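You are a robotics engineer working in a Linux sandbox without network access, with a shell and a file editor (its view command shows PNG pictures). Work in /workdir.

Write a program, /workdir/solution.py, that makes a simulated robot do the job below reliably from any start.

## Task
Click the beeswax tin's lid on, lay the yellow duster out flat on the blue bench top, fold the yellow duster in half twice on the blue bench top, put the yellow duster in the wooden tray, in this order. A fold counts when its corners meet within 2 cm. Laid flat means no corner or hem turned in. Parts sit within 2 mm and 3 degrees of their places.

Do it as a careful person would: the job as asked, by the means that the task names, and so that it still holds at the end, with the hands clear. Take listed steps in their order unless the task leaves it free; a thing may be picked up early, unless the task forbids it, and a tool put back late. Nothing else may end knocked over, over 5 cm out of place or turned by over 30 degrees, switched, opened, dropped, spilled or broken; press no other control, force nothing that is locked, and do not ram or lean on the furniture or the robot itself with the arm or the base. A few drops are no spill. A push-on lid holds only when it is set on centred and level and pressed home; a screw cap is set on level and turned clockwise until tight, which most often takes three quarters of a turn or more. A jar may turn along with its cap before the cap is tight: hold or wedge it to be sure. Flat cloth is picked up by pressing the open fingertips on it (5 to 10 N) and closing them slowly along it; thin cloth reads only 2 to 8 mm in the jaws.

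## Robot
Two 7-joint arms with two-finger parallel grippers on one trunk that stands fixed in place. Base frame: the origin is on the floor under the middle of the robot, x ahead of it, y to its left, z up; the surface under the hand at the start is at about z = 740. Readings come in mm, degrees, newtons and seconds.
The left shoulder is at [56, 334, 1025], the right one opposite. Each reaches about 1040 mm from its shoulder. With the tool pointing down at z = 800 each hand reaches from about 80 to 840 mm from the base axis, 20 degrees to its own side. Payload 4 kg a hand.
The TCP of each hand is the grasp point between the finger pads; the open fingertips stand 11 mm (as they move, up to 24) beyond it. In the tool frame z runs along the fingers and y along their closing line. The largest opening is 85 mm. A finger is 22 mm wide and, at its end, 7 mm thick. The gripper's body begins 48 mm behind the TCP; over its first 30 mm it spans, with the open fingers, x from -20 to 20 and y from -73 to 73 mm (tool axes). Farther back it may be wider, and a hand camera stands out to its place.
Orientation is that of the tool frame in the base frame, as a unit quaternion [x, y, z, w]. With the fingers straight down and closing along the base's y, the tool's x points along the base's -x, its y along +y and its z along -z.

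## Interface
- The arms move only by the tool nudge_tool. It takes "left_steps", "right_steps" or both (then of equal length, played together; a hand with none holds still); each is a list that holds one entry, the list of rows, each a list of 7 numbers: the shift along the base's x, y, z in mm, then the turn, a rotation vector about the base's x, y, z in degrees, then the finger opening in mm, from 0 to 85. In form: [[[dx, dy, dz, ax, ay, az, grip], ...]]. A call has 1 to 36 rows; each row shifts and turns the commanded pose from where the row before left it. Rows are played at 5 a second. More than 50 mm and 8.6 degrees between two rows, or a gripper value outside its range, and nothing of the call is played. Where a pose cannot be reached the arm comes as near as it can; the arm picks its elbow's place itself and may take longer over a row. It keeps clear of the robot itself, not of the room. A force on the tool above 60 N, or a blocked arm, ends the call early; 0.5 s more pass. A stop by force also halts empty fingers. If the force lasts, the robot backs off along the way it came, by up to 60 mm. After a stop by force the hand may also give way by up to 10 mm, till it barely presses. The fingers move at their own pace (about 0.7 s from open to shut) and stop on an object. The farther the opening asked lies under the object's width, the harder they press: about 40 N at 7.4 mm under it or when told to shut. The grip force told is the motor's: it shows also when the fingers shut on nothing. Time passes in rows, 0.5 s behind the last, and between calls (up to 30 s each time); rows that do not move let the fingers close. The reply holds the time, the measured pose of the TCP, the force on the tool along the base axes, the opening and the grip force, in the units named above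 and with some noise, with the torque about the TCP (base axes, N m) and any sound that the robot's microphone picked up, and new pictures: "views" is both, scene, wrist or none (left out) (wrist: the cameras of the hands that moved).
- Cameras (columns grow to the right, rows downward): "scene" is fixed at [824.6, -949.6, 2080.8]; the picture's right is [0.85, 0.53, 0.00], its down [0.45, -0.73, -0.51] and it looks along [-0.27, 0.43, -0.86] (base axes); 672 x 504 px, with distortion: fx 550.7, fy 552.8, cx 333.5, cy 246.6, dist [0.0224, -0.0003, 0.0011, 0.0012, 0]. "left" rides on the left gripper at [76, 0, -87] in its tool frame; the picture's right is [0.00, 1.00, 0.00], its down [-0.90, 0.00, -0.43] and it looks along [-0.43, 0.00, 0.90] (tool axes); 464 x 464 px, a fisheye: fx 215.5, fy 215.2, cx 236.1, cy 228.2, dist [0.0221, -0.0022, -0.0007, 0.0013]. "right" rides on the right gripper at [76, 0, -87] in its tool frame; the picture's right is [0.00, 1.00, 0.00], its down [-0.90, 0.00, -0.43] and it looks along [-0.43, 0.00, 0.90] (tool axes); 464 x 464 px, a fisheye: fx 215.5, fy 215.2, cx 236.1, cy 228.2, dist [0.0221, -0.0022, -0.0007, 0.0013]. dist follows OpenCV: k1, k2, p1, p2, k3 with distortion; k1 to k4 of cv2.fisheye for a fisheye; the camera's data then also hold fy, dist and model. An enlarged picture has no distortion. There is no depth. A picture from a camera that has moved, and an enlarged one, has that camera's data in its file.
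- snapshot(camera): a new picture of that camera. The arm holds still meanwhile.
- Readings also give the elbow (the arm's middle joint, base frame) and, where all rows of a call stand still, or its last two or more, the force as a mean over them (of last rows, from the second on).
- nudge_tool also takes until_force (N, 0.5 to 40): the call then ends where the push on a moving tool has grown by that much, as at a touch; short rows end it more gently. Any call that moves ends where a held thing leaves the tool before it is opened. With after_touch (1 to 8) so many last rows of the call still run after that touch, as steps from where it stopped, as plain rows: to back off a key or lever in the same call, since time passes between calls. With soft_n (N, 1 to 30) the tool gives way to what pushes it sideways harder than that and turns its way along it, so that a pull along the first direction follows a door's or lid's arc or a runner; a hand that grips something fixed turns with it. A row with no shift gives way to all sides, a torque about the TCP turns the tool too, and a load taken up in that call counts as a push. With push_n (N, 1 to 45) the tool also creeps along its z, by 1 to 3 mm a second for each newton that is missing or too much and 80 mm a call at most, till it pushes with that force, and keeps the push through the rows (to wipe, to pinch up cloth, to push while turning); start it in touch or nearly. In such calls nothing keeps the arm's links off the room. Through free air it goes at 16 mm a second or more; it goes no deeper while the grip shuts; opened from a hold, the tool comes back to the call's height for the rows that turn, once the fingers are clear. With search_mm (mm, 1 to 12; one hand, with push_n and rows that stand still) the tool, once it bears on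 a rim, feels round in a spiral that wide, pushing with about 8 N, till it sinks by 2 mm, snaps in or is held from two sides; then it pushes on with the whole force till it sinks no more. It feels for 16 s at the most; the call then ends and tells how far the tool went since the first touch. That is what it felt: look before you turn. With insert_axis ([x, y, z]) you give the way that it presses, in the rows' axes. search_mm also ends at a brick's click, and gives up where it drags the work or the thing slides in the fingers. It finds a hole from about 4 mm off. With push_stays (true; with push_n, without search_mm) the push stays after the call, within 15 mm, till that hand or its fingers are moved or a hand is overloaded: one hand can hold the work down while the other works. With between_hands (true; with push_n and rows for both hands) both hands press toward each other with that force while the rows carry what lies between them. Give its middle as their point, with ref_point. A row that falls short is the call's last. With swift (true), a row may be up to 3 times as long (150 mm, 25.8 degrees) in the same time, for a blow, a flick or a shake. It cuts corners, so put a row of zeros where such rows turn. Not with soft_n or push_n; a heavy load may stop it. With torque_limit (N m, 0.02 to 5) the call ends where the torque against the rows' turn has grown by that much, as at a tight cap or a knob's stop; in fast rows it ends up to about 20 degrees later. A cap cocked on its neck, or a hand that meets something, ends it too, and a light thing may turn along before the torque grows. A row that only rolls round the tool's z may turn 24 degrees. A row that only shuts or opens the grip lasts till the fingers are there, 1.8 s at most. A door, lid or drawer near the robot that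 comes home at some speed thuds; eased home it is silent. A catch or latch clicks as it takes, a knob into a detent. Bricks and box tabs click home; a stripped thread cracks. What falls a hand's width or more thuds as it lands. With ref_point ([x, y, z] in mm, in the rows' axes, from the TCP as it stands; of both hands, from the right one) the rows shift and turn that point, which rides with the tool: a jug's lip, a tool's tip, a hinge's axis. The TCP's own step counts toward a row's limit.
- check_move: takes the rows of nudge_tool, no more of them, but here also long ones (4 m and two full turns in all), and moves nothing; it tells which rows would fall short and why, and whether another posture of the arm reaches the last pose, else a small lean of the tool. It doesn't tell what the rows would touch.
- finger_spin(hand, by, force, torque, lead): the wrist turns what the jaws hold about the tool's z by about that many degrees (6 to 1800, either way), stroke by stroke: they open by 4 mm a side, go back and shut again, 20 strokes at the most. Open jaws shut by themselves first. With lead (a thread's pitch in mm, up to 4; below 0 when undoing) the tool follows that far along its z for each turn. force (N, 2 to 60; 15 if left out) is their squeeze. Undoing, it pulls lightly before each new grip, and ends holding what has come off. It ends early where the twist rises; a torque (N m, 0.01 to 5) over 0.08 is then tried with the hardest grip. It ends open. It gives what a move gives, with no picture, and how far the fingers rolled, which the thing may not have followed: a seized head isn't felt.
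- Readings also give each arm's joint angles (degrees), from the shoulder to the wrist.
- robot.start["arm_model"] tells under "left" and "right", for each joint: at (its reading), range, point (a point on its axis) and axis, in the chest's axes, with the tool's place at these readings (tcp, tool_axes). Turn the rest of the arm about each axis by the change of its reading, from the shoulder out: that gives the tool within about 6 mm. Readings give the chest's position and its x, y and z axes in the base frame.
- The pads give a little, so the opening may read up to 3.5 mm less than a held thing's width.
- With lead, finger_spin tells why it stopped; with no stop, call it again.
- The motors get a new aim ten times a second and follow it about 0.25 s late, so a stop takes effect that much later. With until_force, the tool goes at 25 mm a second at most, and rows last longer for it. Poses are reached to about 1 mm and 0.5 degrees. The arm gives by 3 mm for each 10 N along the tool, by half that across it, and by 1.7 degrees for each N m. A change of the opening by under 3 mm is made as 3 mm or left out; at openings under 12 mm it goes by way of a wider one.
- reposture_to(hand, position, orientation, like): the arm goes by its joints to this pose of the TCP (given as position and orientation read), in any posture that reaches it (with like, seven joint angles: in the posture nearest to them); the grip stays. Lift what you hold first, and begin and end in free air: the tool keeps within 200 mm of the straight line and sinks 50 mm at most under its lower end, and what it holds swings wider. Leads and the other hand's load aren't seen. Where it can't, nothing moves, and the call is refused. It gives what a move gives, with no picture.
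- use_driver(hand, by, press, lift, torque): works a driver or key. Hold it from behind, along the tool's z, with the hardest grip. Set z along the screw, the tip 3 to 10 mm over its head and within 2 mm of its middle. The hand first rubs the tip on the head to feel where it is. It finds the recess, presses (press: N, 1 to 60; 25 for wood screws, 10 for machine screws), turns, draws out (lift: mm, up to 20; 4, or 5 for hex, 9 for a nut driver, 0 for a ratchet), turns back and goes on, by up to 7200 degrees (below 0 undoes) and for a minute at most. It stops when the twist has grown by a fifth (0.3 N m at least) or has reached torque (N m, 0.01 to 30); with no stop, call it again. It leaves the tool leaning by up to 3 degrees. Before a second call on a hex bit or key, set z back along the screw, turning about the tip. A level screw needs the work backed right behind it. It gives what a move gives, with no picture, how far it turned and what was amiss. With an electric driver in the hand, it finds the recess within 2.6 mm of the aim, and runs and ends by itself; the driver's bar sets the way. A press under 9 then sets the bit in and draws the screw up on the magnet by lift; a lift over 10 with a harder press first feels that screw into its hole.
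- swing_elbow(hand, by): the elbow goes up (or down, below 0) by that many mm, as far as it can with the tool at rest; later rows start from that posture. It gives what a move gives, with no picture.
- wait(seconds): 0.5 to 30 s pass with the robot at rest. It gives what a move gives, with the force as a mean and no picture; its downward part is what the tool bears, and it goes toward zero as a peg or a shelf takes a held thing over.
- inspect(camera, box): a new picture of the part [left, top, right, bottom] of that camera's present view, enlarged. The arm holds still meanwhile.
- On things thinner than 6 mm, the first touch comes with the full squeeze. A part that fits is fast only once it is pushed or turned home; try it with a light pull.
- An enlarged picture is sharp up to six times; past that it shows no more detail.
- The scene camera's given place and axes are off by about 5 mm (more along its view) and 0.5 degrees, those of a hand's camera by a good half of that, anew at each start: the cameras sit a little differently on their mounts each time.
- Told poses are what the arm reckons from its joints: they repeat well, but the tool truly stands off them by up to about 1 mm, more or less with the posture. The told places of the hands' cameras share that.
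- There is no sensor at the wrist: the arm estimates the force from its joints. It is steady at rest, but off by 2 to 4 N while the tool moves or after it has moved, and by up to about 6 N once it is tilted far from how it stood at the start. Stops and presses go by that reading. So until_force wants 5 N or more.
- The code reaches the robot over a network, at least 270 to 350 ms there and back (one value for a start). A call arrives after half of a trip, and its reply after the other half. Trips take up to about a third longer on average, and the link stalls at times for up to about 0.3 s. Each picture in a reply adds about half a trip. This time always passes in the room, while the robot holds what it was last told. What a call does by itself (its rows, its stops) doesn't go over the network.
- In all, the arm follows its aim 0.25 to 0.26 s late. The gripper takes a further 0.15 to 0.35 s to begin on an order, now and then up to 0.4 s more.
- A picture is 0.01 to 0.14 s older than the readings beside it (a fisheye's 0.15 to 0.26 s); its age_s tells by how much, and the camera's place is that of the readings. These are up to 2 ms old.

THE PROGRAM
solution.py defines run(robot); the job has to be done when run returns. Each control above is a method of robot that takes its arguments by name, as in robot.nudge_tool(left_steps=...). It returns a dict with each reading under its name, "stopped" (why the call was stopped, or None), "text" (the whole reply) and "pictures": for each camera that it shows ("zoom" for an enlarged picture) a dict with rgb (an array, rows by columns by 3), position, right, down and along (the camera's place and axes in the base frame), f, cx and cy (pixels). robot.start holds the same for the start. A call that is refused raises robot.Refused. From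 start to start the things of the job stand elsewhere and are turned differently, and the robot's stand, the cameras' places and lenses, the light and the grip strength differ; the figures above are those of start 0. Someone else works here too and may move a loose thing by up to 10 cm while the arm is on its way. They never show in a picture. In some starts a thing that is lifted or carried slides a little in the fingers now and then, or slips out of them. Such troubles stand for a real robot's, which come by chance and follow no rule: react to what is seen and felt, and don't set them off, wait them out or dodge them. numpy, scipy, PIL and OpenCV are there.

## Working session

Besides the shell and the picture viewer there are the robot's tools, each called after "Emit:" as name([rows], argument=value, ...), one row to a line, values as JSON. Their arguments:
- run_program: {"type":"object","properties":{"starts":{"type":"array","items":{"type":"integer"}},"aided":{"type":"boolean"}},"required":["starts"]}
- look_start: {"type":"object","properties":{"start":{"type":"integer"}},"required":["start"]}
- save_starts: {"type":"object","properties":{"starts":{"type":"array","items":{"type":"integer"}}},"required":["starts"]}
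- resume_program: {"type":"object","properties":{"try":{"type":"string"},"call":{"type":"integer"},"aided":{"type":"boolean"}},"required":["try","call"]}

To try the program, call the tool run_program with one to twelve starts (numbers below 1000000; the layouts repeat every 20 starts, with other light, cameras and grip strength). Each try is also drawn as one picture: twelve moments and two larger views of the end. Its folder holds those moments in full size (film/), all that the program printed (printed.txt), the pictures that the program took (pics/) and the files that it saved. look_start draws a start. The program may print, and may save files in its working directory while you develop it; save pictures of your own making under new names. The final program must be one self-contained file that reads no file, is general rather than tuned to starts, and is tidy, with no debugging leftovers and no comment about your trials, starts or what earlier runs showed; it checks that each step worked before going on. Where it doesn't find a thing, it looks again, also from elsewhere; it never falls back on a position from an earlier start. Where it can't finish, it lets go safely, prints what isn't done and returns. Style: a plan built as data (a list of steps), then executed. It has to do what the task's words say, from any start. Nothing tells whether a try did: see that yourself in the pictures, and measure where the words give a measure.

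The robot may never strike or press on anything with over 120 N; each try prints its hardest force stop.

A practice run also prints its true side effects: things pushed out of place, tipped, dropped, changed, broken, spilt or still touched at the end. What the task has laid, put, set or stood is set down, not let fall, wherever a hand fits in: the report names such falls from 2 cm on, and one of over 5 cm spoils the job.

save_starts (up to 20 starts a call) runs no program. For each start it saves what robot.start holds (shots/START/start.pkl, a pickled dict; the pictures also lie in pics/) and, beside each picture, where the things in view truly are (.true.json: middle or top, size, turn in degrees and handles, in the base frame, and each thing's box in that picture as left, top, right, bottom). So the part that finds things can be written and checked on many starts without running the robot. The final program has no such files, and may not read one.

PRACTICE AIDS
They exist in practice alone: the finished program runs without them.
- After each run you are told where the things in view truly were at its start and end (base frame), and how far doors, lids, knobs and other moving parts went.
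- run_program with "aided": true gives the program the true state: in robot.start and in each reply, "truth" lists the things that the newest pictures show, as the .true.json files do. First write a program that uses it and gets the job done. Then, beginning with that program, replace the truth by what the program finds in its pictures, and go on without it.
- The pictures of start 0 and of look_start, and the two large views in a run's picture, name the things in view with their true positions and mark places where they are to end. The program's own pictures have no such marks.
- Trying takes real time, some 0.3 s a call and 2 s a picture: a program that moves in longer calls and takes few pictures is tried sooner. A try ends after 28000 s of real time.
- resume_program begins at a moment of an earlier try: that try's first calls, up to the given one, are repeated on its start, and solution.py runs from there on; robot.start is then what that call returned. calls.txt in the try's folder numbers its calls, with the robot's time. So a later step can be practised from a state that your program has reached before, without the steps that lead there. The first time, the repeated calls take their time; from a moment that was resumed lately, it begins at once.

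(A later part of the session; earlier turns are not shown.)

View /workdir/dev/s.png

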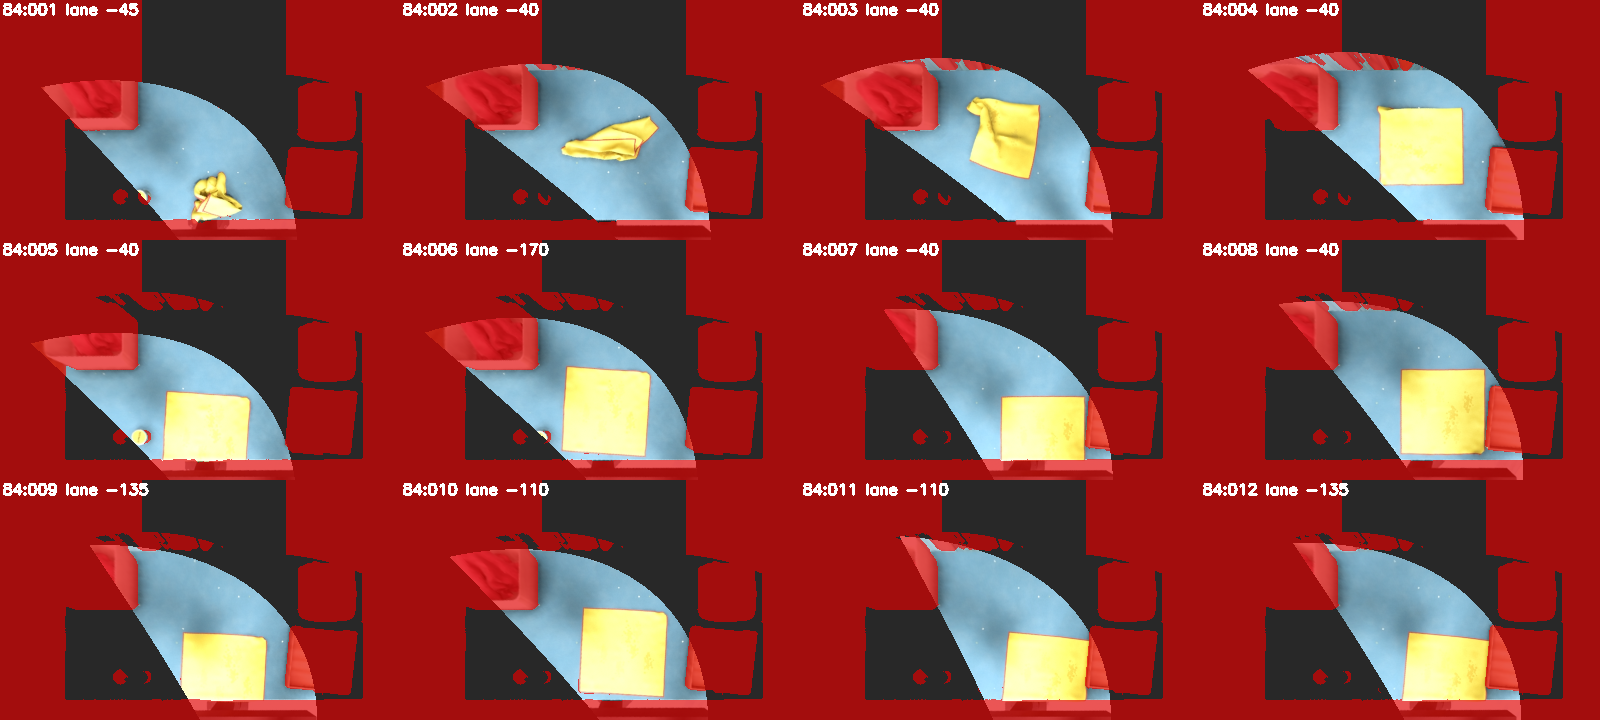

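```bash
cd /workdir/dev; wc -l core.py see.py plan.py job.py; grep -n "class Bench" -A110 see.py plan.py job.py | head -190
```

```text
  309 core.py
  419 see.py
  267 plan.py
  515 job.py
 1510 total
see.py:368:class Bench:
see.py-369-    """A map of where the bench top is bare, kept up from the pictures of the hand cameras."""
see.py-370-
see.py-371-    LOW, HIGH, STEP = (150.0, -800.0), (1110.0, 800.0), 4.0
see.py-372-
see.py-373-    def __init__(self, pictures):
see.py-374-        views = [TopView([picture], self.LOW, self.HIGH, self.STEP) for picture in pictures]
see.py-375-        top = np.any([view.blue & view.seen for view in views], axis=0)
see.py-376-        top = largest(top) & views[0].grown(views[0].grown(top, -6), 6)
see.py-377-        if top.sum() * self.STEP ** 2 < 100000:
see.py-378-            raise Setback("the bench top is not in view")
see.py-379-        x, y = views[0].points[..., 0], views[0].points[..., 1]
see.py-380-        self.front = float(np.percentile(x[0, top.argmax(axis=1)][top.sum(axis=1) > 20], 45))
see.py-381-        self.ends = np.percentile(y[top & (x < self.front + 300)], [0.2, 99.8])
see.py-382-        self.tin = None
see.py-383-        self.bare = abs(y - self.ends.mean()) < 290
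see.py-384-        for picture in pictures:
see.py-385-            self.update(picture)
see.py-386-
see.py-387-    def spot(self, back, aside):
see.py-388-        """The place that lies so far back from the middle of the front edge, and so far to the left."""
see.py-389-        return np.array([self.front + back, self.ends.mean() + aside])
see.py-390-
see.py-391-    def inside(self, points):
see.py-392-        """How far points lie inside the bench top's edges."""
see.py-393-        x, y = points[..., 0], points[..., 1]
see.py-394-        return np.min([x - self.front, self.front + BENCH_DEPTH - x, y - self.ends[0], self.ends[1] - y], axis=0)
see.py-395-
see.py-396-    def update(self, picture):
see.py-397-        if self.tin is not None:
see.py-398-            discs = find_discs(picture, self, self.tin, SHUT_TIN, 170.0)
see.py-399-            self.tin = next((disc.place for disc in discs if disc.lettered), self.tin)
see.py-400-        view = self.view = TopView([picture], self.LOW, self.HIGH, self.STEP)
see.py-401-        cloth = view.cloth(self)[0]
see.py-402-        fresh = view.seen & ~view.grown(cloth, 8) if cloth.sum() * self.STEP ** 2 > 8000 else view.seen
see.py-403-        fresh = fresh & ~view.grown(view.overexposed, 8)
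see.py-404-        self.bare[fresh] = view.grown(view.grown(view.blue, 8), -8)[fresh]
see.py-405-        self.bare |= view.seen & ~fresh & ~view.grown(view.grown(~self.bare, -45), 70)
see.py-406-        free = self.bare | (self.inside(view.points) < 12)
see.py-407-        if self.tin is not None:
see.py-408-            free &= norm(view.points - self.tin) > 32
see.py-409-        self.distances = view.depth(free)
see.py-410-
see.py-411-    def room(self, points):
see.py-412-        """How far points lie from the other things on the bench."""
see.py-413-        return self.view.read(self.distances, points)
see.py-414-
see.py-415-    def clearance(self, points):
see.py-416-        """How far points lie from those things and from the edges."""
see.py-417-        return np.minimum(self.room(points), self.inside(points))
see.py-418-
see.py-419-
```

```bash
cd /workdir/dev; cat t57.py; cat t58.py; cat mk.sh; cat dbg.py
```

```text
# offline check of the changed code paths
from ld import *
import solution,json
from PIL import Image
def pic(f,g=np.ones(3)):
    d=json.load(open(f[:-4]+'.json')); d={k:(np.array(v) if isinstance(v,list) else v) for k,v in d.items()}
    rgb=np.array(Image.open(f).convert('RGB'))*g; rgb[...,2]/=np.maximum(rgb[...,1]/255,1); d['rgb']=np.clip(rgb,0,255).astype(np.uint8); return d
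r='/workdir/runs/054_start80/pics/'; g=white_balance(pic(r+'003_left.png')); gr=white_balance(pic(r+'006_right.png'))
B=Bench([pic(r+'007_left.png',g),pic(r+'008_right.png',gr)])
for n in ('013','015','054','085','087','090','092'): print(n,find_discs(pic(r+n+'_left.png',g),B,B.spot(140,330),19.5,420.))
r='/workdir/runs/054_start84/pics/'; g=white_balance(pic(r+'003_left.png')); gr=white_balance(pic(r+'006_right.png'))
B=Bench([pic(r+'007_left.png',g),pic(r+'008_right.png',gr)]); B.update(pic(r+'010_right.png',gr)); B.update(pic(r+'013_left.png',g)); B.tin=np.array([323.,220]); out=[]
for f in files('054_start84:1:11'):
    B.update(pickle.load(open(f,'rb'))[0][0][0]); out.append(lane(B))
print('lanes',out)
for f in files('054_start86:10,14','054_start83:9','047_start68:3,5,6','054_start84:5,6,7'):
    D,_,T=ld(f); print(lab(f),round(D.area/DUSTER**2,2),T['yellow duster']['lies_open'],D.lies_open(),D.folded_twice())
class Rb:
    Refused=KeyError
    start={'time':0,**{h+'_joint angles':[73,73,102,81,-71,117,-175] for h in HANDS},**{h+'_position':[400,0,900] for h in HANDS},**{h+'_orientation':[0,1,0,0] for h in HANDS},**{h+'_grip_force':0 for h in HANDS}}
    def nudge_tool(s,**k): print('nudge'); return dict(stopped=None,text='')
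    def reposture_to(s,**k): print('reposture',k['hand']); return dict(stopped=None,text='')
S=Station(Rb()); S.unwind(); print(S.cramped)
exec(open('t57.py').read().split("r='/workdir/runs/054_start80")[0])
r='/workdir/runs/054_start84/pics/'; g=white_balance(pic(r+'003_left.png')); gr=white_balance(pic(r+'006_right.png'))
B=Bench([pic(r+'007_left.png',g),pic(r+'008_right.png',gr)]); B.update(pic(r+'010_right.png',gr)); B.update(pic(r+'013_left.png',g)); B.tin=np.array([323.,220]); ims=[];Ls=[]
for f in files('054_start84:1:12'):
    B.update(pickle.load(open(f,'rb'))[0][0][0]); im=B.view.rgb.copy(); im[~B.view.seen]=40; im[~B.bare]//=3; im[~B.bare,0]+=150; ims.append(up(im)); Ls.append(lab(f)+' lane %d'%lane(B))
grid(ims,4,(400,240),Ls)
#!/bin/bash
cd /workdir/dev; cat "$@" > ../solution.py


# ======== development only
import os, pickle, time, inspect as _insp, traceback
np.set_printoptions(precision=1, suppress=True, linewidth=200)
LOG=open('log.txt','w'); TRUTH={}; COUNT=[0,0]; LAST={}
def log(*a): print(*a,file=LOG,flush=True)
def cloth():
    t=TRUTH.get('yellow duster')
    if t and 'own_corners' in t:
        c=np.array(t['own_corners']); d=[int(round(norm(c[i]-c[j]))) for i,j in ((0,1),(1,2),(2,3),(3,0),(0,2),(1,3))]
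        log('   cloth',c.astype(int).tolist(),'top',t['top_z'],'open',t['lies_open'],'DIST',d)
_call=Arms.call
def _logged(self,control,**kw):
    for t in self.state.get('truth') or []: TRUTH.setdefault(t['name'],t)
    who=next((f.function for f in _insp.stack(0)[1:] if f.function not in ('call','play','move','stay','can_move','lower','lift','<lambda>','<listcomp>','<dictcomp>')),'')
    COUNT[1]+=1
    rep=_call(self,control,**kw); L=self.state
    for t in rep.get('truth') or []: TRUTH[t['name']]=t
    if control=='check_move': log('   check:',' | '.join(l[:200] for l in rep['text'].split('\n') if not l.startswith(('left_','right_','chest','time'))))
    elif control in ('snapshot','inspect'): LAST[control]=next(iter(rep['pictures'].values()))
    else:
        log(f"[{who}] t={L['time']} #{COUNT[1]} real={time.time()%10000:.0f}",*[f"{h[0]}:{L[h+'_position']} F{L[h+'_force']} T{L[h+'_ft_torque']} g{L[h+'_finger_gap']}/{L[h+'_grip_force']}" for h in HANDS],*[np.round(L[h+'_joint angles']).astype(int) for h in HANDS])
        for l in rep.get('text','').split('\n'):
            if not l.startswith(('left_','right_','chest','time')) and l.strip() and 'allow a turn' not in l: log('     >',l[:260])
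    return rep
Arms.call=_logged
def frame(im,size=560):
    k=min(1,size/max(im.shape[:2])); im=cv2.resize(im,None,fx=k,fy=k); o=np.zeros((size,size,3),np.uint8); o[:im.shape[0],:im.shape[1]]=im; return o
def hook(cls,name,after=None,before=None):
    f=getattr(cls,name)
    def g(self,*a,**k):
        if before:
            try: before(self,*a,**k)
            except Exception: log(traceback.format_exc())
        r=f(self,*a,**k)
        if after:
            try: after(self,r,*a,**k)
            except Exception: log(traceback.format_exc())
        return r
    setattr(cls,name,g)
_tv=TopView.__init__
def _tvi(self,pictures,*a,**k): _tv(self,pictures,*a,**k); self._src=(pictures,a,k)
TopView.__init__=_tvi
def _look(self,D):
    if D is LAST.get('D'): return
    LAST['D']=D; c=D.corners(); COUNT[0]+=1; LAST['n']=f'x{COUNT[0]:03d}_look'
    log('   SEEN %s #%d area %.2f hemmed %.2f flaps %s flat %d once %d twice %d'%(LAST['n'],COUNT[1],D.area/DUSTER**2,D.hemmed.mean(),[int(norm(a-b)) for a,b in D.flaps()],D.lies_open(),D.folded_once(),D.folded_twice()),norm(c-np.roll(c,1,0)),c.ravel()); cloth()
    if D.area>0.8*DUSTER**2: log('   WORST',D.worst_corner(),'shortfall %.1f'%D.shortfall(),'slid in' if self.slid_in else None)
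    if D.area<0.33*DUSTER**2: log('   SPREAD',[(int(s.short),int(s.excess)) for s in D.open_sides()],'%.0f'%min(D.corner_spread(),999))
    b=self.station.bench
    pickle.dump((D.view._src,dict(front=b.front,ends=b.ends,tin=b.tin,bare=b.bare,distances=b.distances),dict(TRUTH)),open(LAST['n']+'.pkl','wb'))
    cv2.imwrite(LAST['n']+'.png',frame(draw(D))[...,::-1])
hook(Laundry,'look',_look)
def _carry(self,c,_):
    log('   CARRY',LAST.get('kind'),'turn %.0f width %.0f'%(c.turn,c.width or 0),*[f'{h} bite {b.point} az {azimuth(b.way):.0f} yaw {c.poses[h].yaw:.0f} lean {c.poses[h].lean} -> {c.route[-1][h].tip} yaw {c.route[-1][h].yaw:.0f};' for h,b in c.bites.items()])
    cv2.imwrite(LAST['n']+'.png',frame(draw(LAST['D'],[(b.span()[0],b.span()[-1]) for b in c.bites.values()]))[...,::-1])
    LAST['carry']=c
hook(Laundry,'first_possible',_carry)
SPY=[False,0]
def spy(L,tag):
    if not SPY[0]: return
    st=L.station; c=LAST['carry']; m=np.mean([st.pose(h).tip for h in c.bites],axis=0); m[2]=(m[2]+BENCH)/2
    u=project(st.robot.start['pictures']['scene'] if 'scene' in st.robot.start['pictures'] else SCENE[0],m); w=75 if max(norm(o) for o in c.offsets.values())>100 else 55
    box=[int(v) for v in np.clip([u[0]-w,u[1]-w*.75,u[0]+w,u[1]+w*.75],0,[671,503,671,503])]
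    im=st.call('inspect',camera='scene',box=box)['pictures']['zoom']['rgb']; SPY[1]+=1
    cv2.imwrite(f"{LAST['n'][:4]}_s{SPY[1]:02d}_{tag}.jpg",im[...,::-1]); log('   SPY',tag); cloth()
SCENE=[]
def wrist(L):
    if LAST.get('kind')=='fold_again':
        st=L.station; pickle.dump(({h:st.snapshot(h) for h in HANDS},{h:tuple(st.pose(h)) for h in HANDS},dict(TRUTH)),open(LAST['n'][:4]+'_wrist.pk','wb'))
hook(Laundry,'pinch',lambda s,r,*a,**k: spy(s,'pinch'))
hook(Laundry,'follow',lambda s,r,*a: spy(s,'landed'))
for name in ('fold_once','fold_again','put_away','spread','slide_in','square'):
    hook(Laundry,name,None,lambda s,*a,name=name: (SPY.__setitem__(0,name in SPIED),LAST.__setitem__('kind',name)))
SPIED=[]
hook(Laundry,'slide',lambda s,r,*a: spy(s,'slid'))
hook(Laundry,'stretch',lambda s,r,c: log('   STRETCH taut',r,'width %.0f'%c.width))
hook(Laundry,'set_down',None,lambda s,c,*a: log('   LAY','forward' if c.ahead[0]<-.99 and len(c.bites)==2 else 'other'))
hook(Station,'reposture',lambda s,r,h,p: log('   REPOSTURE',h))
hook(Laundry,'has_moved',lambda s,r,*a: log('   MOVED?',r))
hook(Laundry,'find_tray',lambda s,r: log('   TRAY',r,TRUTH.get('duster tray')))
hook(Laundry,'is_put_away',lambda s,r,D: log('   IN TRAY',r))
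def tt(n): return (TRUTH.get(n) or {}).get('centre'),(TRUTH.get(n) or {}).get('tilt')
hook(Tin,'look',lambda s,r: log('   TINLOOK',r,'true',tt('beeswax tin'),tt('beeswax lid')))
hook(Tin,'sight',lambda s,r,p,h,l: log('   SIGHT lettered',l,r[0],'true',tt('beeswax lid' if l else 'beeswax tin')))
hook(Tin,'seat',lambda s,r,p: log('   SEAT',r))
hook(Tin,'press_home',lambda s,r,p: log('   TOP',r))
hook(Station,'calibrate',lambda s,r,h,*a: log('   CALIB',h,s.camera_error.get(h)))
hook(Station,'survey',lambda s,r,_: log('   BENCH',s.bench.front,s.bench.ends,s.gains,TRUTH.get('blue bench top')))
hook(Station,'make_safe',None,lambda s: log('   SETBACK',traceback.format_exc().strip().split('\n')[-1]))
class Cap(Exception): pass
CAP=[1e9]
_run=run
def _capped(self):
    if self.station.state['time']>CAP[0]: raise Cap()
def caphook(name):
    f=getattr(Laundry,name)
    def g(self,*a,**k): _capped(self); return f(self,*a,**k)
    setattr(Laundry,name,g)
caphook('spread')
hook(Laundry,'put_away',lambda s,r,D: spy(s,'end'))
def run(robot):
    try: _run(robot)
    except Cap: print('CAP')
    except Exception: print(traceback.format_exc()); log(traceback.format_exc())
```

```bash
cd /workdir/dev; cat core.py
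```

```text
"""Close the beeswax tin, lay the duster flat, fold it twice and put it in the tray.

Lengths are in mm and angles in degrees, in the robot's base frame.
"""
import contextlib
import functools
import itertools
from collections import namedtuple

import cv2
import numpy as np
from scipy import ndimage
from scipy.spatial.transform import Rotation

HANDS = ("left", "right")
SIDE = {"left": 1, "right": -1}
SHOULDER = {"left": np.array([60.0, 330.0, 1025.0]), "right": np.array([60.0, -330.0, 1025.0])}
UP = np.array([0.0, 0.0, 1.0])
FINGER = 23.0           # from the TCP to the ends of the shut fingers
WRIST = 333.0           # from there back to the wrist
REACH = (275.0, 705.0)  # comfortable distances of the wrist from its shoulder
CAMERA = 76.0           # how far a hand's camera stands out from the fingers' axis
CAMERA_BACK = 110.0     # how far it sits behind the fingertips
HAND_WIDTH = 196.0      # the room that a hand needs there
BENCH = 740.0           # height of the bench top
BENCH_DEPTH = 570.0     # how far back from its front edge it may be used
LID, TIN, SHUT_TIN = 11.0, 28.0, 30.0    # heights of the lid, the tin, and both together
TRAY = np.array([235.0, 245.0])          # the tray's size across and along the bench
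TRAY_RIM, TRAY_FLOOR, TRAY_WALL = 30.0, 5.0, 6.0  # its heights, and the thickness of its walls
DUSTER = 330.0                           # length of the duster's side
BENCH_TINT = np.array([0.73, 1.0, 1.12])  # colour of the bench top, as shares of its green
HEM_TINT = np.array([0.82, 0.35, 0.88])  # colour of the duster's hem, as shares of its yellow
LANDING = 14.0          # height of the fingertips when they let go of a fold
PRESS = 7.5             # newtons on the fingertips while they pinch
CREEP = 0.13            # slack that slanting fingers leave between two hands, for each degree
SHALLOW = 40.0          # a pinch this narrow takes only the top layer
NARROWEST, WIDEST = 112.0, 290.0  # how far apart two hands may hold the duster
WHOLE_HEM = 210.0       # held this far apart, it hangs by a whole hem
NEARLY_OPEN = 0.68      # covering this share of its full area, it may be laid towards the front edge
POSTURE = [0, 10, 0, 100, 0, 70, 0]  # joint angles that leave every joint room
JOINT_ROOM = [100, 180, 65, 180, 180, 180, 170]  # beyond these an arm goes back to that posture
SPREAD_ON_BENCH = 13.5  # how far apart the folded corners may seem there, where the lowest is hidden
SPREAD_IN_TRAY = 20.0   # the same in the tray, where the lowest shows
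SHORT = 10.5            # a top layer that falls short by more than this is squared up
PATIENCE = 1700.0       # seconds after which an untidy fold is no longer made afresh
TIME_LIMIT = 2000.0     # seconds after which the job is given up


class Setback(Exception):
    """An attempt went wrong in a way that a fresh look and another try may mend."""


class DeadEnd(Exception):
    """Further tries would be of no use."""


# ---------------------------------------------------------------- geometry

def norm(v):
    return np.linalg.norm(v, axis=-1)


def unit(v):
    return np.asarray(v, float) / max(norm(v), 1e-9)


def heading(angle):
    return np.array([np.cos(np.radians(angle)), np.sin(np.radians(angle))])


def azimuth(v):
    return float(np.degrees(np.arctan2(v[1], v[0])))


def wrap(angle):
    return (angle + 180.0) % 360.0 - 180.0


def across(v):
    """The vector turned a quarter turn to the left."""
    return np.array([-v[1], v[0]])


def above(xy, height):
    return np.array([xy[0], xy[1], BENCH + height])


def other(hand):
    return HANDS[1 - HANDS.index(hand)]


class Pose(namedtuple("Pose", "tip yaw lean")):
    """A hand's pose: where its fingertips are, the azimuth of its camera's side,
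    and the level vector (in degrees) by which its fingers lean off straight down."""

    def rotation(self):
        tilt = Rotation.from_rotvec([self.lean[1], -self.lean[0], 0.0], degrees=True)
        return tilt * Rotation.from_euler("xz", [180.0, self.yaw], degrees=True)

    def behind(self, by):
        return self.tip - self.rotation().apply([0.0, 0.0, by])

    def tcp(self):
        return self.behind(FINGER)

    def shifted(self, by):
        return Pose(self.tip + by, self.yaw, self.lean)

    def towards(self, other, share):
        return Pose(*(a + (b - a) * share for a, b in zip(self, other)))


def outward(hand, point):
    """Azimuth from the shoulder to a point; the wrist's roll is centred with the camera on this side."""
    return azimuth(point[:2] - SHOULDER[hand][:2])


def overreach(hand, tip, lean):
    angle = np.radians(norm(lean))
    wrist = tip - WRIST * np.r_[np.sin(angle) * unit(lean), -np.cos(angle)]
    distance = norm(wrist - SHOULDER[hand])
    return max(distance - REACH[1], REACH[0] - distance, 0.0)


def free_pose(hand, tip, yaw, aside=(0.0, 0.0)):
    """The most upright pose that reaches a point with ease, leaning along the arm and by `aside`."""
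    way = heading(outward(hand, tip))
    least = (tip[2] - 1030.0) / 4.5
    leans = [way * angle + aside for angle in sorted(np.arange(least if least > 0 else -25.0, 66.0), key=abs)]
    return Pose(tip, yaw, min(leans, key=lambda lean: overreach(hand, tip, lean)))


def level_poses(hand, tip, yaw):
    """Poses that reach a point with both fingertips equally high, the most upright first."""
    leans = [heading(yaw) * angle for angle in sorted(range(-42, 43, 2), key=abs)]
    return [Pose(tip + UP * 0.19 * norm(lean), yaw, lean) for lean in leans if overreach(hand, tip, lean) == 0]


def apart(first, second):
    """Whether two hands have room for each other's cameras, side by side or one over the other."""
    staggered = abs(norm(first.lean) - norm(second.lean)) >= 30
    return norm(first.behind(CAMERA_BACK) - second.behind(CAMERA_BACK)) >= HAND_WIDTH - 48 * staggered


def side_by_side(choices):
    """The most upright poses, one from each hand's list, that keep the hands apart; or None."""
    fitting = [poses for poses in itertools.product(*choices.values()) if len(poses) == 1 or apart(*poses)]
    return dict(zip(choices, min(fitting, key=lambda poses: sum(pose.lean @ pose.lean for pose in poses)))) if fitting else None


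def splay(reach):
    """The lean that keeps a hand clear of the other, when it is so far from the middle between them."""
    return np.degrees(np.arcsin(max(HAND_WIDTH / 2 + 2 - reach, 0.0) / CAMERA_BACK))


def yaw_for(hand, point, closing, then=0.0):
    """The yaw that closes the jaws along a direction and leaves room to turn on by `then`."""
    centre = outward(hand, point) - then / 2
    return centre + (azimuth(closing) - centre) % 180.0 - 90.0


def parked(hand):
    tip = np.array([400.0, 480.0 * SIDE[hand], 1030.0])
    return Pose(tip, outward(hand, tip), np.zeros(2))


def look_pose(hand, place, height, turns=(0, 50, -50, 90, -90)):
    """A pose from which the hand's camera sees a place from above, clear of the fingers."""
    way = heading(outward(hand, place))
    poses = []
    for lean, turn in itertools.product(range(0, 46, 3), turns):
        pose = Pose(above(place - way * height * np.tan(np.radians(lean)), height), azimuth(way) + turn, way * lean)
        pose = pose.shifted(np.r_[-CAMERA * heading(pose.yaw), 0.0])
        poses.append((overreach(hand, pose.tip, pose.lean) + 0.01 * lean + 0.0001 * abs(turn), pose))
    return min(poses, key=lambda entry: entry[0])[1]


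# ---------------------------------------------------------------- moving

def let_go(reply):
    """Whether a call ended only because something slipped from between the fingers."""
    return "left the tool" in (reply["stopped"] or "")


class Arms:
    """The robot's two arms, moved through lists of poses."""

    def __init__(self, robot):
        self.robot = robot
        self.state = dict(robot.start)
        self.opening = {hand: 85.0 for hand in HANDS}
        self.sounds = ""
        self.strongest = 0.0    # the hardest grip felt so far
        self.stuck = False      # whether a move has fallen short of its goal

    def call(self, control, **arguments):
        reply = getattr(self.robot, control)(**arguments)
        self.state.update(reply)
        self.strongest = max(self.strongest, *map(self.squeeze, HANDS))
        self.sounds += "".join(line for line in reply["text"].splitlines() if "heard" in line)
        return reply

    def gap(self, hand):
        return self.state[hand + "_finger_gap"]

    def squeeze(self, hand):
        return self.state[hand + "_grip_force"]

    def pose(self, hand):
        rotation = Rotation.from_quat(self.state[hand + "_orientation"])
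        along = rotation.apply(UP)
        tip = np.array(self.state[hand + "_position"]) + FINGER * along
        lean = unit(along[:2]) * np.degrees(np.arccos(np.clip(-along[2], -1, 1)))
        yaw = azimuth((rotation * Pose(tip, 0.0, lean).rotation().inv()).apply([1.0, 0.0, 0.0]))
        centre = outward(hand, tip)
        return Pose(tip, centre + wrap(yaw - centre), lean)

    def rows(self, paths, speed, turn, tilting=8.0):
        """Rows that lead each hand through its poses, the hands keeping in step."""
        now = {hand: self.pose(hand) for hand in paths}
        rows = {hand: [] for hand in paths}
        legs = [dict(zip(paths, poses)) for poses in zip(*paths.values())]
        for leg, pace in zip(legs, np.broadcast_to(speed, len(legs))):
            count = 1
            for hand, goal in leg.items():
                tilt = norm(goal.lean - now[hand].lean)
                swing = np.hypot(goal.yaw - now[hand].yaw, tilt)
                count = max(count, 5 * norm(goal.tip - now[hand].tip) / pace, swing / turn, tilt / tilting)
            shares = np.linspace(0, 1, int(np.ceil(count)) + 1)
            for hand, goal in leg.items():
                poses = [now[hand].towards(goal, share) for share in shares]
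                for a, b in zip(poses, poses[1:]):
                    spin = (b.rotation() * a.rotation().inv()).as_rotvec(degrees=True)
                    rows[hand].append([*(b.tcp() - a.tcp()), *spin, self.opening[hand]])
                now[hand] = goal
        return rows

    @staticmethod
    def steps(rows, part=slice(None)):
        return {hand + "_steps": [np.round(own[part], 3).tolist()] for hand, own in rows.items()}

    def play(self, rows, **options):
        every = np.concatenate(list(rows.values()))
        if norm(every[:, :3]).max() > 49.5 or norm(every[:, 3:6]).max() > 8.5:
            options["swift"] = True
        for first in range(0, len(every) // len(rows), 36):
            reply = self.call("nudge_tool", **self.steps(rows, slice(first, first + 36)), **options)
            if reply["stopped"]:
                break
        return reply

    def miss(self, goals):
        return max(norm(self.pose(hand).tip - goal.tip) for hand, goal in goals.items())

    def move(self, paths, speed=200.0, turn=8.0):
        """Move through free air; a move that is cut short is a setback."""
        goals = {hand: path[-1] for hand, path in paths.items()}
        reply = self.play(self.rows(paths, speed, turn))
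        if let_go(reply) or not reply["stopped"] and self.miss(goals) > 8:
            reply = self.play(self.rows({hand: [goal] for hand, goal in goals.items()}, 100.0, turn))
        if reply["stopped"] or self.miss(goals) > 25:
            self.stuck = True
            raise Setback(reply["stopped"] or "an arm fell short of its goal")

    def lower(self, poses, force=8.0):
        """Go slowly to poses, ending early at a touch."""
        self.play(self.rows({hand: [pose] for hand, pose in poses.items()}, 25.0, 8.0), until_force=force)

    def lift(self, hands, by=80.0):
        """Raise the hands; two of them also draw apart."""
        now = {hand: self.pose(hand) for hand in hands}
        middle = np.mean([pose.tip[:2] for pose in now.values()], axis=0)
        self.move({hand: [pose.shifted(UP * min(by, 40)),
                          free_pose(hand, pose.tip + np.r_[30 * unit(pose.tip[:2] - middle), by], pose.yaw, pose.lean)]
                   for hand, pose in now.items()})

    def height(self, hand):
        return self.pose(hand).tip[2] - BENCH

    def can_move(self, paths):
        reply = self.call("check_move", **self.steps(self.rows(paths, 2000.0, 60.0, 60.0)))
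        return "short" not in reply["text"]

    def stay(self, hands, count=1, opening=None, **options):
        """Rows that stand still, to press or to work the fingers."""
        if opening is not None:
            self.opening.update(dict.fromkeys(hands, opening))
        return self.play({hand: [[0.0] * 6 + [self.opening[hand]]] * count for hand in hands}, **options)


# ---------------------------------------------------------------- seeing

def project(picture, points):
    """Pixel coordinates of points in the base frame."""
    axes = np.array([picture["right"], picture["down"], picture["along"]])
    local = (points - np.asarray(picture["position"])) @ axes.T
    k = picture.get("dist")
    if picture.get("model") == "fisheye":
        radius = norm(local[..., :2]) + 1e-9
        angle = np.arctan2(radius, local[..., 2])
        scale = angle * np.polyval([k[3], k[2], k[1], k[0], 1.0], angle ** 2) / radius
    else:
        scale = 1.0 / np.maximum(local[..., 2], 1e-3)
        if picture.get("model") == "radial":
            scale = scale * np.polyval([k[1], k[0], 1.0], (norm(local[..., :2]) * scale) ** 2)
    focal = [picture["f"], picture.get("fy", picture["f"])]
    return local[..., :2] * scale[..., None] * focal + [picture["cx"], picture["cy"]]
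```

```bash
cd /workdir/dev; sed -n 1,367p see.py
```

```text
class TopView:
    """Pictures redrawn, each over the one before, as a map of a level plane with columns along x and rows along y."""

    def __init__(self, pictures, low, high, step=1.0, height=0.0):
        self.low, self.step = np.asarray(low, float), step
        self.eye = np.asarray(pictures[0]["position"])
        self.points = np.dstack(np.meshgrid(*(np.arange(a, b, step) for a, b in zip(low, high))))
        plane = np.dstack([self.points, np.full(self.points.shape[:2], BENCH + height)])
        self.rgb = np.zeros(plane.shape, np.uint8)
        self.seen = np.zeros(plane.shape[:2], bool)
        for picture in pictures:
            pixels = project(picture, plane).astype(np.float32)
            seen = np.all((pixels > 1) & (pixels < np.subtract(picture["rgb"].shape[1::-1], 2)), axis=-1)
            if picture.get("model") == "fisheye":
                from_middle = pixels - [picture["cx"], picture["cy"]]
                seen &= (norm(from_middle) < 215) & (from_middle[..., 1] < 24)
            rgb = cv2.remap(cv2.GaussianBlur(picture["rgb"], (0, 0), 0.5), pixels, None, cv2.INTER_LINEAR)
            shared = seen & self.seen
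            gain = self.rgb[shared].sum(axis=0) / (rgb[shared].sum(axis=0) + 1.0) if shared.any() else 1.0
            self.rgb[seen] = np.clip(rgb[seen] * gain, 0, 255)
            self.seen |= seen
        hue, saturation, value = cv2.split(cv2.cvtColor(self.rgb, cv2.COLOR_RGB2HSV))
        self.blue = (hue > 82) & (hue < 118) & (saturation > 48) & (value > 25)
        red, green, blue = cv2.split(self.rgb.astype(np.float32))
        self.overexposed = (green > 249) & (blue < 228)  # yellow cloth and pale wood come close there
        least = np.where(self.overexposed, 60, np.maximum(318 - 8.0 * hue, 76))
        self.yellow = (hue > 13) & (hue < 38) & (saturation > least) & (value > 40)
        self.warmth = (red - blue) / (red + blue + 10) * (green > blue - 3)

    def place(self, pixels):
        return self.low + self.step * np.asarray(pixels, float)

    def read(self, layer, points):
        pixels = np.round((points - self.low) / self.step).astype(int)
        pixels = np.clip(pixels, 0, [layer.shape[1] - 1, layer.shape[0] - 1])
        return layer[pixels[..., 1], pixels[..., 0]]

    def depth(self, mask):
        """How far each place lies inside a mask."""
        return np.minimum(cv2.distanceTransform(mask.astype(np.uint8), cv2.DIST_L2, 5), 1e4) * self.step

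    def grown(self, mask, by):
        return self.depth(~mask) <= by if by > 0 else self.depth(mask) > -by

    def behind_tin(self, place):
        """The part of the bench that the shut tin hides."""
        top = place + (place - self.eye[:2]) * SHUT_TIN / (self.eye[2] - BENCH - SHUT_TIN)
        return (norm(self.points - place) < 31) | (norm(self.points - top) < 36)

    def cloth(self, bench):
        """The duster's mask (the largest yellow patch on the bench, with its hem) and how much of the hem's red shows."""
        possible = bench.inside(self.points) > -25
        if bench.tin is not None:
            possible &= ~self.behind_tin(bench.tin)
        solid = self.grown(self.grown(self.yellow & possible, -3), 3)
        body = largest(self.grown(solid, 7)) & solid
        around = self.grown(body, 22) & ~self.grown(body, 9) & self.seen
        if not body.any() or not around.any():
            return body, body
        if self.blue[around].mean() > 0.25:
            around &= self.blue
        yellow, ground = np.median(self.rgb[body], axis=0), np.median(self.rgb[around], axis=0)
        shares = self.rgb @ np.linalg.pinv([yellow, ground, yellow * HEM_TINT])
        shares /= np.maximum(shares.sum(axis=-1, keepdims=True), 0.2)
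        coloured = (shares[..., 1] < 0.5) & (shares[..., 0] + shares[..., 2] > 0.3)
        mask = filled(largest(self.grown(body, 11) & coloured & possible))
        return mask, mask * shares[..., 2]


def white_balance(picture):
    """The gains that give the bench top, the bluest large thing ahead of the hand, its own colour."""
    view = TopView([picture], (450, -500), (800, 500), 6.0)
    colours = view.rgb[view.seen & (view.rgb.max(axis=-1) > 50)] + 1.0
    blueness = colours[:, 2] / colours[:, 0]
    gains = BENCH_TINT / np.median(colours[blueness >= 0.88 * np.percentile(blueness, 90)], axis=0)
    return gains / gains[:2].min()


def largest(mask):
    count, labels, stats, _ = cv2.connectedComponentsWithStats(mask.astype(np.uint8))
    return labels == 1 + np.argmax(stats[1:, cv2.CC_STAT_AREA]) if count > 1 else mask


def contours(mask):
    found, _ = cv2.findContours(mask.astype(np.uint8), cv2.RETR_EXTERNAL, cv2.CHAIN_APPROX_NONE)
    return [contour[:, 0] for contour in found]


def filled(mask):
    return cv2.fillPoly(np.zeros(mask.shape, np.uint8), contours(mask), 1) > 0 if mask.any() else mask


Disc = namedtuple("Disc", "place lettered")


def find_discs(picture, bench, around, height, reach=320.0):
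    """The round, warm-coloured tops in view, the nearest first: the tin's plain wax and the lid's lettered label."""
    view = TopView([picture], around - reach, around + reach, 1.5, height)
    warm = filled((view.warmth > 0.1) & (bench.inside(view.points) > -25))
    depth = view.depth(warm)
    peaks, count = ndimage.label((depth == ndimage.maximum_filter(depth, 27)) & (depth > 18) & (depth < 34))
    green = view.rgb[..., 1]
    print_shade = cv2.morphologyEx(green, cv2.MORPH_BLACKHAT, np.ones((9, 9), np.uint8)) / (green + 1.0)
    circle = heading(np.arange(0, 360, 10)).T
    discs = []
    for label in range(1, count + 1):
        place = view.points[peaks == label].mean(axis=0)
        ring = place + circle * (depth[peaks == label].max() + 11)
        if view.read(view.seen & ~warm, ring).mean() > 0.72 and all(norm(place - disc.place) > 30 for disc in discs):
            discs.append(Disc(place, bool(np.percentile(print_shade[norm(view.points - place) < 16], 90) > 0.09)))
    return sorted(discs, key=lambda disc: norm(disc.place - around))


def disc_middle(picture, near, height):
    """The exact middle of a warm-coloured top, from a circle fitted to its edge."""
    view = TopView([picture], near - 42, near + 42, 0.25, height)
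    level = np.median(view.warmth[norm(view.points - near) < 15])
    top = filled(largest(view.grown(view.grown(view.warmth > max(level / 2, 0.05), -2), 2)))
    if top.sum() * view.step ** 2 < 1000:
        raise Setback("the tin or its lid is not where it was seen")
    edge = view.place(contours(top)[0]) - near
    fits = np.ones(len(edge), bool)
    for _ in range(6):
        solution = np.linalg.lstsq(np.c_[2 * edge[fits], np.ones(fits.sum())], norm(edge[fits]) ** 2, rcond=None)[0]
        miss = abs(norm(edge - solution[:2]) - np.sqrt(solution[2] + solution[:2] @ solution[:2]))
        fits = miss <= max(np.percentile(miss, 70), 0.3)
    return near + solution[:2]


class Tray(namedtuple("Tray", "centre yaw match")):
    def axes(self):
        return np.array([heading(self.yaw), heading(self.yaw + 90)])

    def beyond(self, points):
        """How far points lie outside the tray's outer edge."""
        return (abs((points - self.centre) @ self.axes().T) - TRAY / 2).max(axis=-1)

    def wall(self, way):
        """The wall that lies nearest to a direction: the way square to it, and how far it is from the middle."""
        index = np.argmax(abs(self.axes() @ way))
        return self.axes()[index] * np.sign(self.axes()[index] @ way), TRAY[index] / 2 - TRAY_WALL


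def find_tray(picture, around):
    """The rectangle that best has wood just inside its edge and blue bench just outside."""
    view = TopView([picture], around - 300, around + 300, 3.0, TRAY_RIM)
    contrast = (view.seen & (view.warmth > 0.03)).astype(np.float32) - (view.seen & view.blue)
    offsets = np.dstack(np.meshgrid(*[np.arange(-62, 63) * view.step] * 2))
    trays = []
    for yaw in range(-44, 46, 2):
        beyond = Tray(0.0, yaw, 0.0).beyond(offsets)
        rim = -np.clip(beyond / view.step, -1, 1) * (abs(beyond) < 12)
        match = cv2.filter2D(contrast, -1, rim / abs(rim).sum(), borderType=cv2.BORDER_CONSTANT)
        peak = np.maximum(match - match.max() + 0.06, 0) * (norm(view.points - view.points[match == match.max()][0]) < 12)
        trays.append(Tray(view.place(ndimage.center_of_mass(peak)[::-1]), yaw, match.max()))
    return max(trays, key=lambda tray: tray.match)


Edge = namedtuple("Edge", "middle inward length hemmed")
OpenSide = namedtuple("OpenSide", "point inward short excess")
Hem = namedtuple("Hem", "points cornered")  # the points run with the cloth on their left; is each end a corner?


class Duster:
    """The duster as one view from above shows it. Its outline runs anticlockwise."""

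    SPACING = 4.0

    def __init__(self, view, bench):
        self.view = view
        self.mask, tint = view.cloth(bench)
        self.red = tint > 0.3
        self.area = self.mask.sum() * view.step ** 2
        if self.area < 8000:
            raise Setback("the duster is not in view")
        self.centre = view.points[self.mask].mean(axis=0)
        self.depth = view.depth(self.mask)
        contour = ndimage.gaussian_filter1d(view.place(contours(self.mask)[0][::-1]), 1.5, axis=0, mode="wrap")
        travel = np.r_[0, np.cumsum(norm(np.diff(contour, axis=0)))]
        self.outline = contour[np.searchsorted(travel, np.arange(0, travel[-1], self.SPACING))]
        self.hemmed = ndimage.median_filter(view.read(view.grown(self.red, 4.5), self.outline), 5, mode="wrap")
        self.inner_hem = self.red & view.grown(self.mask, -11)
        self.redness = cv2.GaussianBlur(np.clip(4 * tint - 0.5, 0, 1), (0, 0), 1.5 / view.step)

    def angles(self, reach):
        """The inner angle at each point of the outline, and the direction that halves it."""
        ahead, behind = (np.roll(self.outline, shift, axis=0) - self.outline for shift in (-reach, reach))
        ahead, behind = (np.degrees(np.arctan2(way[:, 1], way[:, 0])) for way in (ahead, behind))
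        inner = (behind - ahead) % 360
        return inner, ahead + inner / 2

    def rays(self, points, azimuths, length):
        """How red it is at steps along rays from points."""
        steps = heading(azimuths).T[:, None] * np.linspace(3, length, 8)[:, None]
        return self.view.read(self.redness, points[..., None, None, :] + steps)

    def hem_corners(self):
        """Where two hems meet square: the place and the hems' azimuths, with the cloth between them anticlockwise."""
        points = self.view.points[self.redness > 0.4]
        reds = np.sort(self.rays(points, np.arange(0, 360, 10), 26), axis=-1)
        arms = reds[..., :3].mean(axis=-1) - 0.8 * np.roll(reds[..., 1:7].mean(axis=-1), 18, axis=1)
        scores = np.stack([np.minimum(arms, np.roll(arms, -gap, axis=1)) for gap in range(7, 12)], axis=-1)
        found = []
        while scores.size and scores.max() > 0.3:
            index, first, gap = np.unravel_index(scores.argmax(), scores.shape)
            point, legs = points[index], np.array([first, first + 7 + gap]) * 10.0
            scores[norm(points - point) < 20] = 0
            outer, inner = sorted(self.view.read(self.depth, point + heading(legs).T * 24))
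            doubles_back = self.view.read(self.depth, point) < 8 and outer < 7 and inner > 14
            if self.view.read(self.mask, point + heading(legs.mean()) * 20) and not doubles_back:
                found.append((point, legs))
        return found

    def trace(self, point, way):
        """Follow a hem for as long as it runs on without a bend."""
        points, ways = [point], [way]
        turns = np.arange(-21, 22, 7)
        while len(points) < 90:
            scores = self.rays(points[-1], ways[-1] + turns, 12).mean(axis=-1) - 0.002 * abs(turns)
            way = ways[-1] + turns[np.argmax(scores)]
            if scores.max() < 0.25 or abs(way - np.median(ways[-16:])) > 36 or abs(way - np.median(ways[:10])) > 55:
                break
            points.append(points[-1] + self.SPACING * heading(way))
            ways.append(way)
        return points

    def hems(self):
        """The lengths of hem of which it is plain on which side their cloth lies."""
        runs = []
        for point, (first, second) in self.hem_corners:
            runs += [self.trace(point, first), self.trace(point, second)[::-1]]
        angles, inward = self.angles(5)
        for index in np.flatnonzero(self.hemmed & (abs(angles - 180) < 15))[::3]:
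            point = self.outline[index] + heading(inward[index]) * 2
            if all(norm(run - point).min() > 8 for run in runs):
                runs.append(self.trace(point, inward[index] + 90)[:0:-1] + self.trace(point, inward[index] - 90))
        hems = []
        for run in sorted(map(np.array, runs), key=len, reverse=True):
            if len(run) > 20 and all(norm(hem.points - run[len(run) // 2]).min() > 6 for hem in hems):
                near = [[point for point, _ in self.hem_corners if norm(point - end) < 14] for end in run[[0, -1]]]
                run[[0, -1]] = [points[0] if points else end for points, end in zip(near, run[[0, -1]])]
                hems.append(Hem(run, [bool(points) for points in near]))
        return hems

    def seams(self):
        """Where one layer ends on another, as a line of hem or of shadow shows."""
        green = cv2.GaussianBlur(self.view.rgb[..., 1].astype(np.float32), (0, 0), 1.0)
        dark = cv2.morphologyEx(green, cv2.MORPH_BLACKHAT, np.ones((13, 13), np.uint8))
        return (self.red | (dark > 0.16 * (green + dark + 1))) & self.view.grown(self.mask, -7)

    def doubt(self, bite):
        """How much speaks against a bite taking just one layer: seams between the fingers, or a fold close by."""
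        patch = bite.span(3, 24)[:, None] + np.outer(np.linspace(-11, 11, 7), across(bite.way))
        crossed = self.view.read(self.seams, patch[3:]).any(axis=0).mean()
        folds = self.outline[~self.hemmed]
        from_fold = norm(bite.span()[:, None] - folds).min(initial=99.0)
        return 90 * crossed + 300 * (1 - self.view.read(self.mask, patch[4:]).mean()) + 1.6 * max(45 - from_fold, 0)

    def tips(self):
        """Places that may be corners: each with its way inward and the chance that it is one."""
        angles, halfway = self.angles(9)
        tips = [(point, heading(legs.mean()), 1.0 if self.view.read(self.depth, point) < 12 else 0.55)
                for point, legs in self.hem_corners]
        for index in np.flatnonzero((angles == ndimage.minimum_filter1d(angles, 13, mode="wrap")) & (angles < 150)):
            hems = sum(self.hemmed.take(index + side * np.arange(2, 11), mode="wrap").mean() > 0.7 for side in (1, -1))
            chance = np.interp(angles[index], *[([0, 150], [0, 0]), ([65, 85], [0.6, 0.2]), ([110, 150], [0.85, 0.2])][hems])
            if all(norm(point - self.outline[index]) > 16 for point, _ in self.hem_corners):
                tips.append((self.outline[index], heading(halfway[index]), chance))
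        return tips

    def corners(self):
        """The four corners of the rectangle that the outline comes nearest to, anticlockwise."""
        box = cv2.boxPoints(cv2.minAreaRect(self.outline.astype(np.float32)))
        box = box[np.argsort([azimuth(corner - self.centre) for corner in box])]
        return np.array([self.outline[np.argmax(self.outline @ unit(unit(corner - box[i - 1]) + unit(corner - box[i - 3])))]
                         for i, corner in enumerate(box)])

    def edges(self):
        """The sides between those corners, each as the line that its middle part follows."""
        corners = self.corners()
        edges = []
        for first, second in zip(corners, np.roll(corners, -1, axis=0)):
            middle, along, length = (first + second) / 2, unit(second - first), norm(second - first)
            ahead, inward = (self.outline - middle) @ along, (self.outline - middle) @ across(along)
            on_edge = (abs(inward) < 25) & (abs(ahead) < 0.4 * length)
            slope, offset = np.polyfit(ahead[on_edge], inward[on_edge], 1) if on_edge.sum() > 5 else (0.0, 0.0)
            edges.append(Edge(middle + across(along) * offset, unit(across(along) - along * slope), length,
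                              self.hemmed[on_edge].sum() / max(on_edge.sum(), 1)))
        return edges

    def full_corners(self):
        """Where those lines meet, which is where the corners would be if they lay out flat."""
        edges = self.edges()
        return np.array([np.linalg.lstsq([a.inward, b.inward], [a.inward @ a.middle, b.inward @ b.middle], rcond=None)[0]
                         for a, b in zip(edges, edges[1:] + edges[:1])])

    def worst_corner(self):
        """By how much the cloth falls short of such a place at most, and that place."""
        return max(((norm(self.outline - corner).min(), corner) for corner in self.full_corners()), key=lambda entry: entry[0])

    def shortfall(self):
        """That, and how much a diagonal lacks for the area covered. Both grow where a corner stands up."""
        corners = self.corners()
        return self.worst_corner()[0] + np.sqrt(2 * self.area) - norm(corners[:2] - corners[2:]).min()

    def chord(self, point, way):
        """Where a line through a point enters the duster and where it leaves."""
        line = point + np.outer(np.arange(-380.0, 380.0), way)
        return line[np.flatnonzero(self.view.read(self.mask, line))[[0, -1]]]

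    def flaps(self, least=10.0):
        """Hem that lies turned in on top: for each piece, its innermost point and the edge next to that."""
        depth = self.depth * self.red
        labels, count = ndimage.label(depth > least)
        found = []
        for label in range(1, count + 1):
            if (labels == label).sum() * self.view.step ** 2 > 15:
                tip = self.view.points[ndimage.maximum_position(depth, labels, label)]
                found.append((tip, self.outline[np.argmin(norm(self.outline - tip))]))
        return sorted(found, key=lambda flap: -norm(flap[0] - flap[1]))

    def is_rectangle(self, length, width, short_by, long_by):
        corners = self.corners()
        sides = np.sort(norm(corners - np.roll(corners, 1, axis=0))) - [width, width, length, length]
        diagonals = norm(corners[:2] - corners[2:]) - np.hypot(length, width)
        return (-short_by < sides.min() and sides.max() < long_by and diagonals.min() > -1.3 * short_by
                and self.area > (length - short_by / 2) * (width - short_by / 2))

    def open_sides(self):
        """The two sides of a twice folded duster where its hems lie, each measured near the corner that they share:
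        by how much the top layer falls short of the longest, and by how much that exceeds half the duster."""
        edges = self.edges()
        index = max(range(4), key=lambda i: edges[i - 1].hemmed + edges[i].hemmed)
        corner, steps = self.full_corners()[index - 1], np.arange(-20.0, 230.0)
        sides = []
        for inward, along in itertools.permutations([edges[index - 1].inward, edges[index].inward]):
            lines = corner + np.arange(22, 57, 2)[:, None, None] * along + steps[:, None] * inward
            cloth, hems = self.view.read(self.mask, lines), self.view.read(self.red, lines) & (steps < 60)
            near = np.percentile(steps[cloth.argmax(axis=1)], 20)
            far, hem = (np.median(steps[::-1][layer[:, ::-1].argmax(axis=1)]) for layer in (cloth, hems))
            sides.append(OpenSide(corner + along * 39 + inward * near, inward, hem - near - 3, far - near - DUSTER / 2))
        return sides

    def corner_spread(self):
        """How far apart its four corners lie. A layer that is too long has a partner, perhaps hidden, that is too short."""
        return norm([max(side.short, 1.5 * (side.excess - 3), 0) for side in self.open_sides()])

    def overhangs(self, bench):
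        """Whether it lies open with one hem hanging over the bench's front edge."""
        ys = self.outline[self.outline[:, 0] < bench.front + 10, 1]
        return self.area > 0.55 * DUSTER ** 2 and len(ys) > 0 and np.ptp(ys) > 220

    def is_packet(self):
        return 0.85 * np.prod(cv2.minAreaRect(self.outline.astype(np.float32))[1]) < self.area < 0.6 * DUSTER ** 2

    def lies_open(self):
        return self.is_rectangle(DUSTER, DUSTER, 10, 25) and self.hemmed.mean() > 0.96 and not self.flaps(11)

    def folded_once(self):
        return self.is_rectangle(DUSTER, DUSTER / 2, 25, 22) and not self.flaps(16)

    def folded_twice(self):
        return self.is_rectangle(DUSTER / 2, DUSTER / 2, 30, 28)
```

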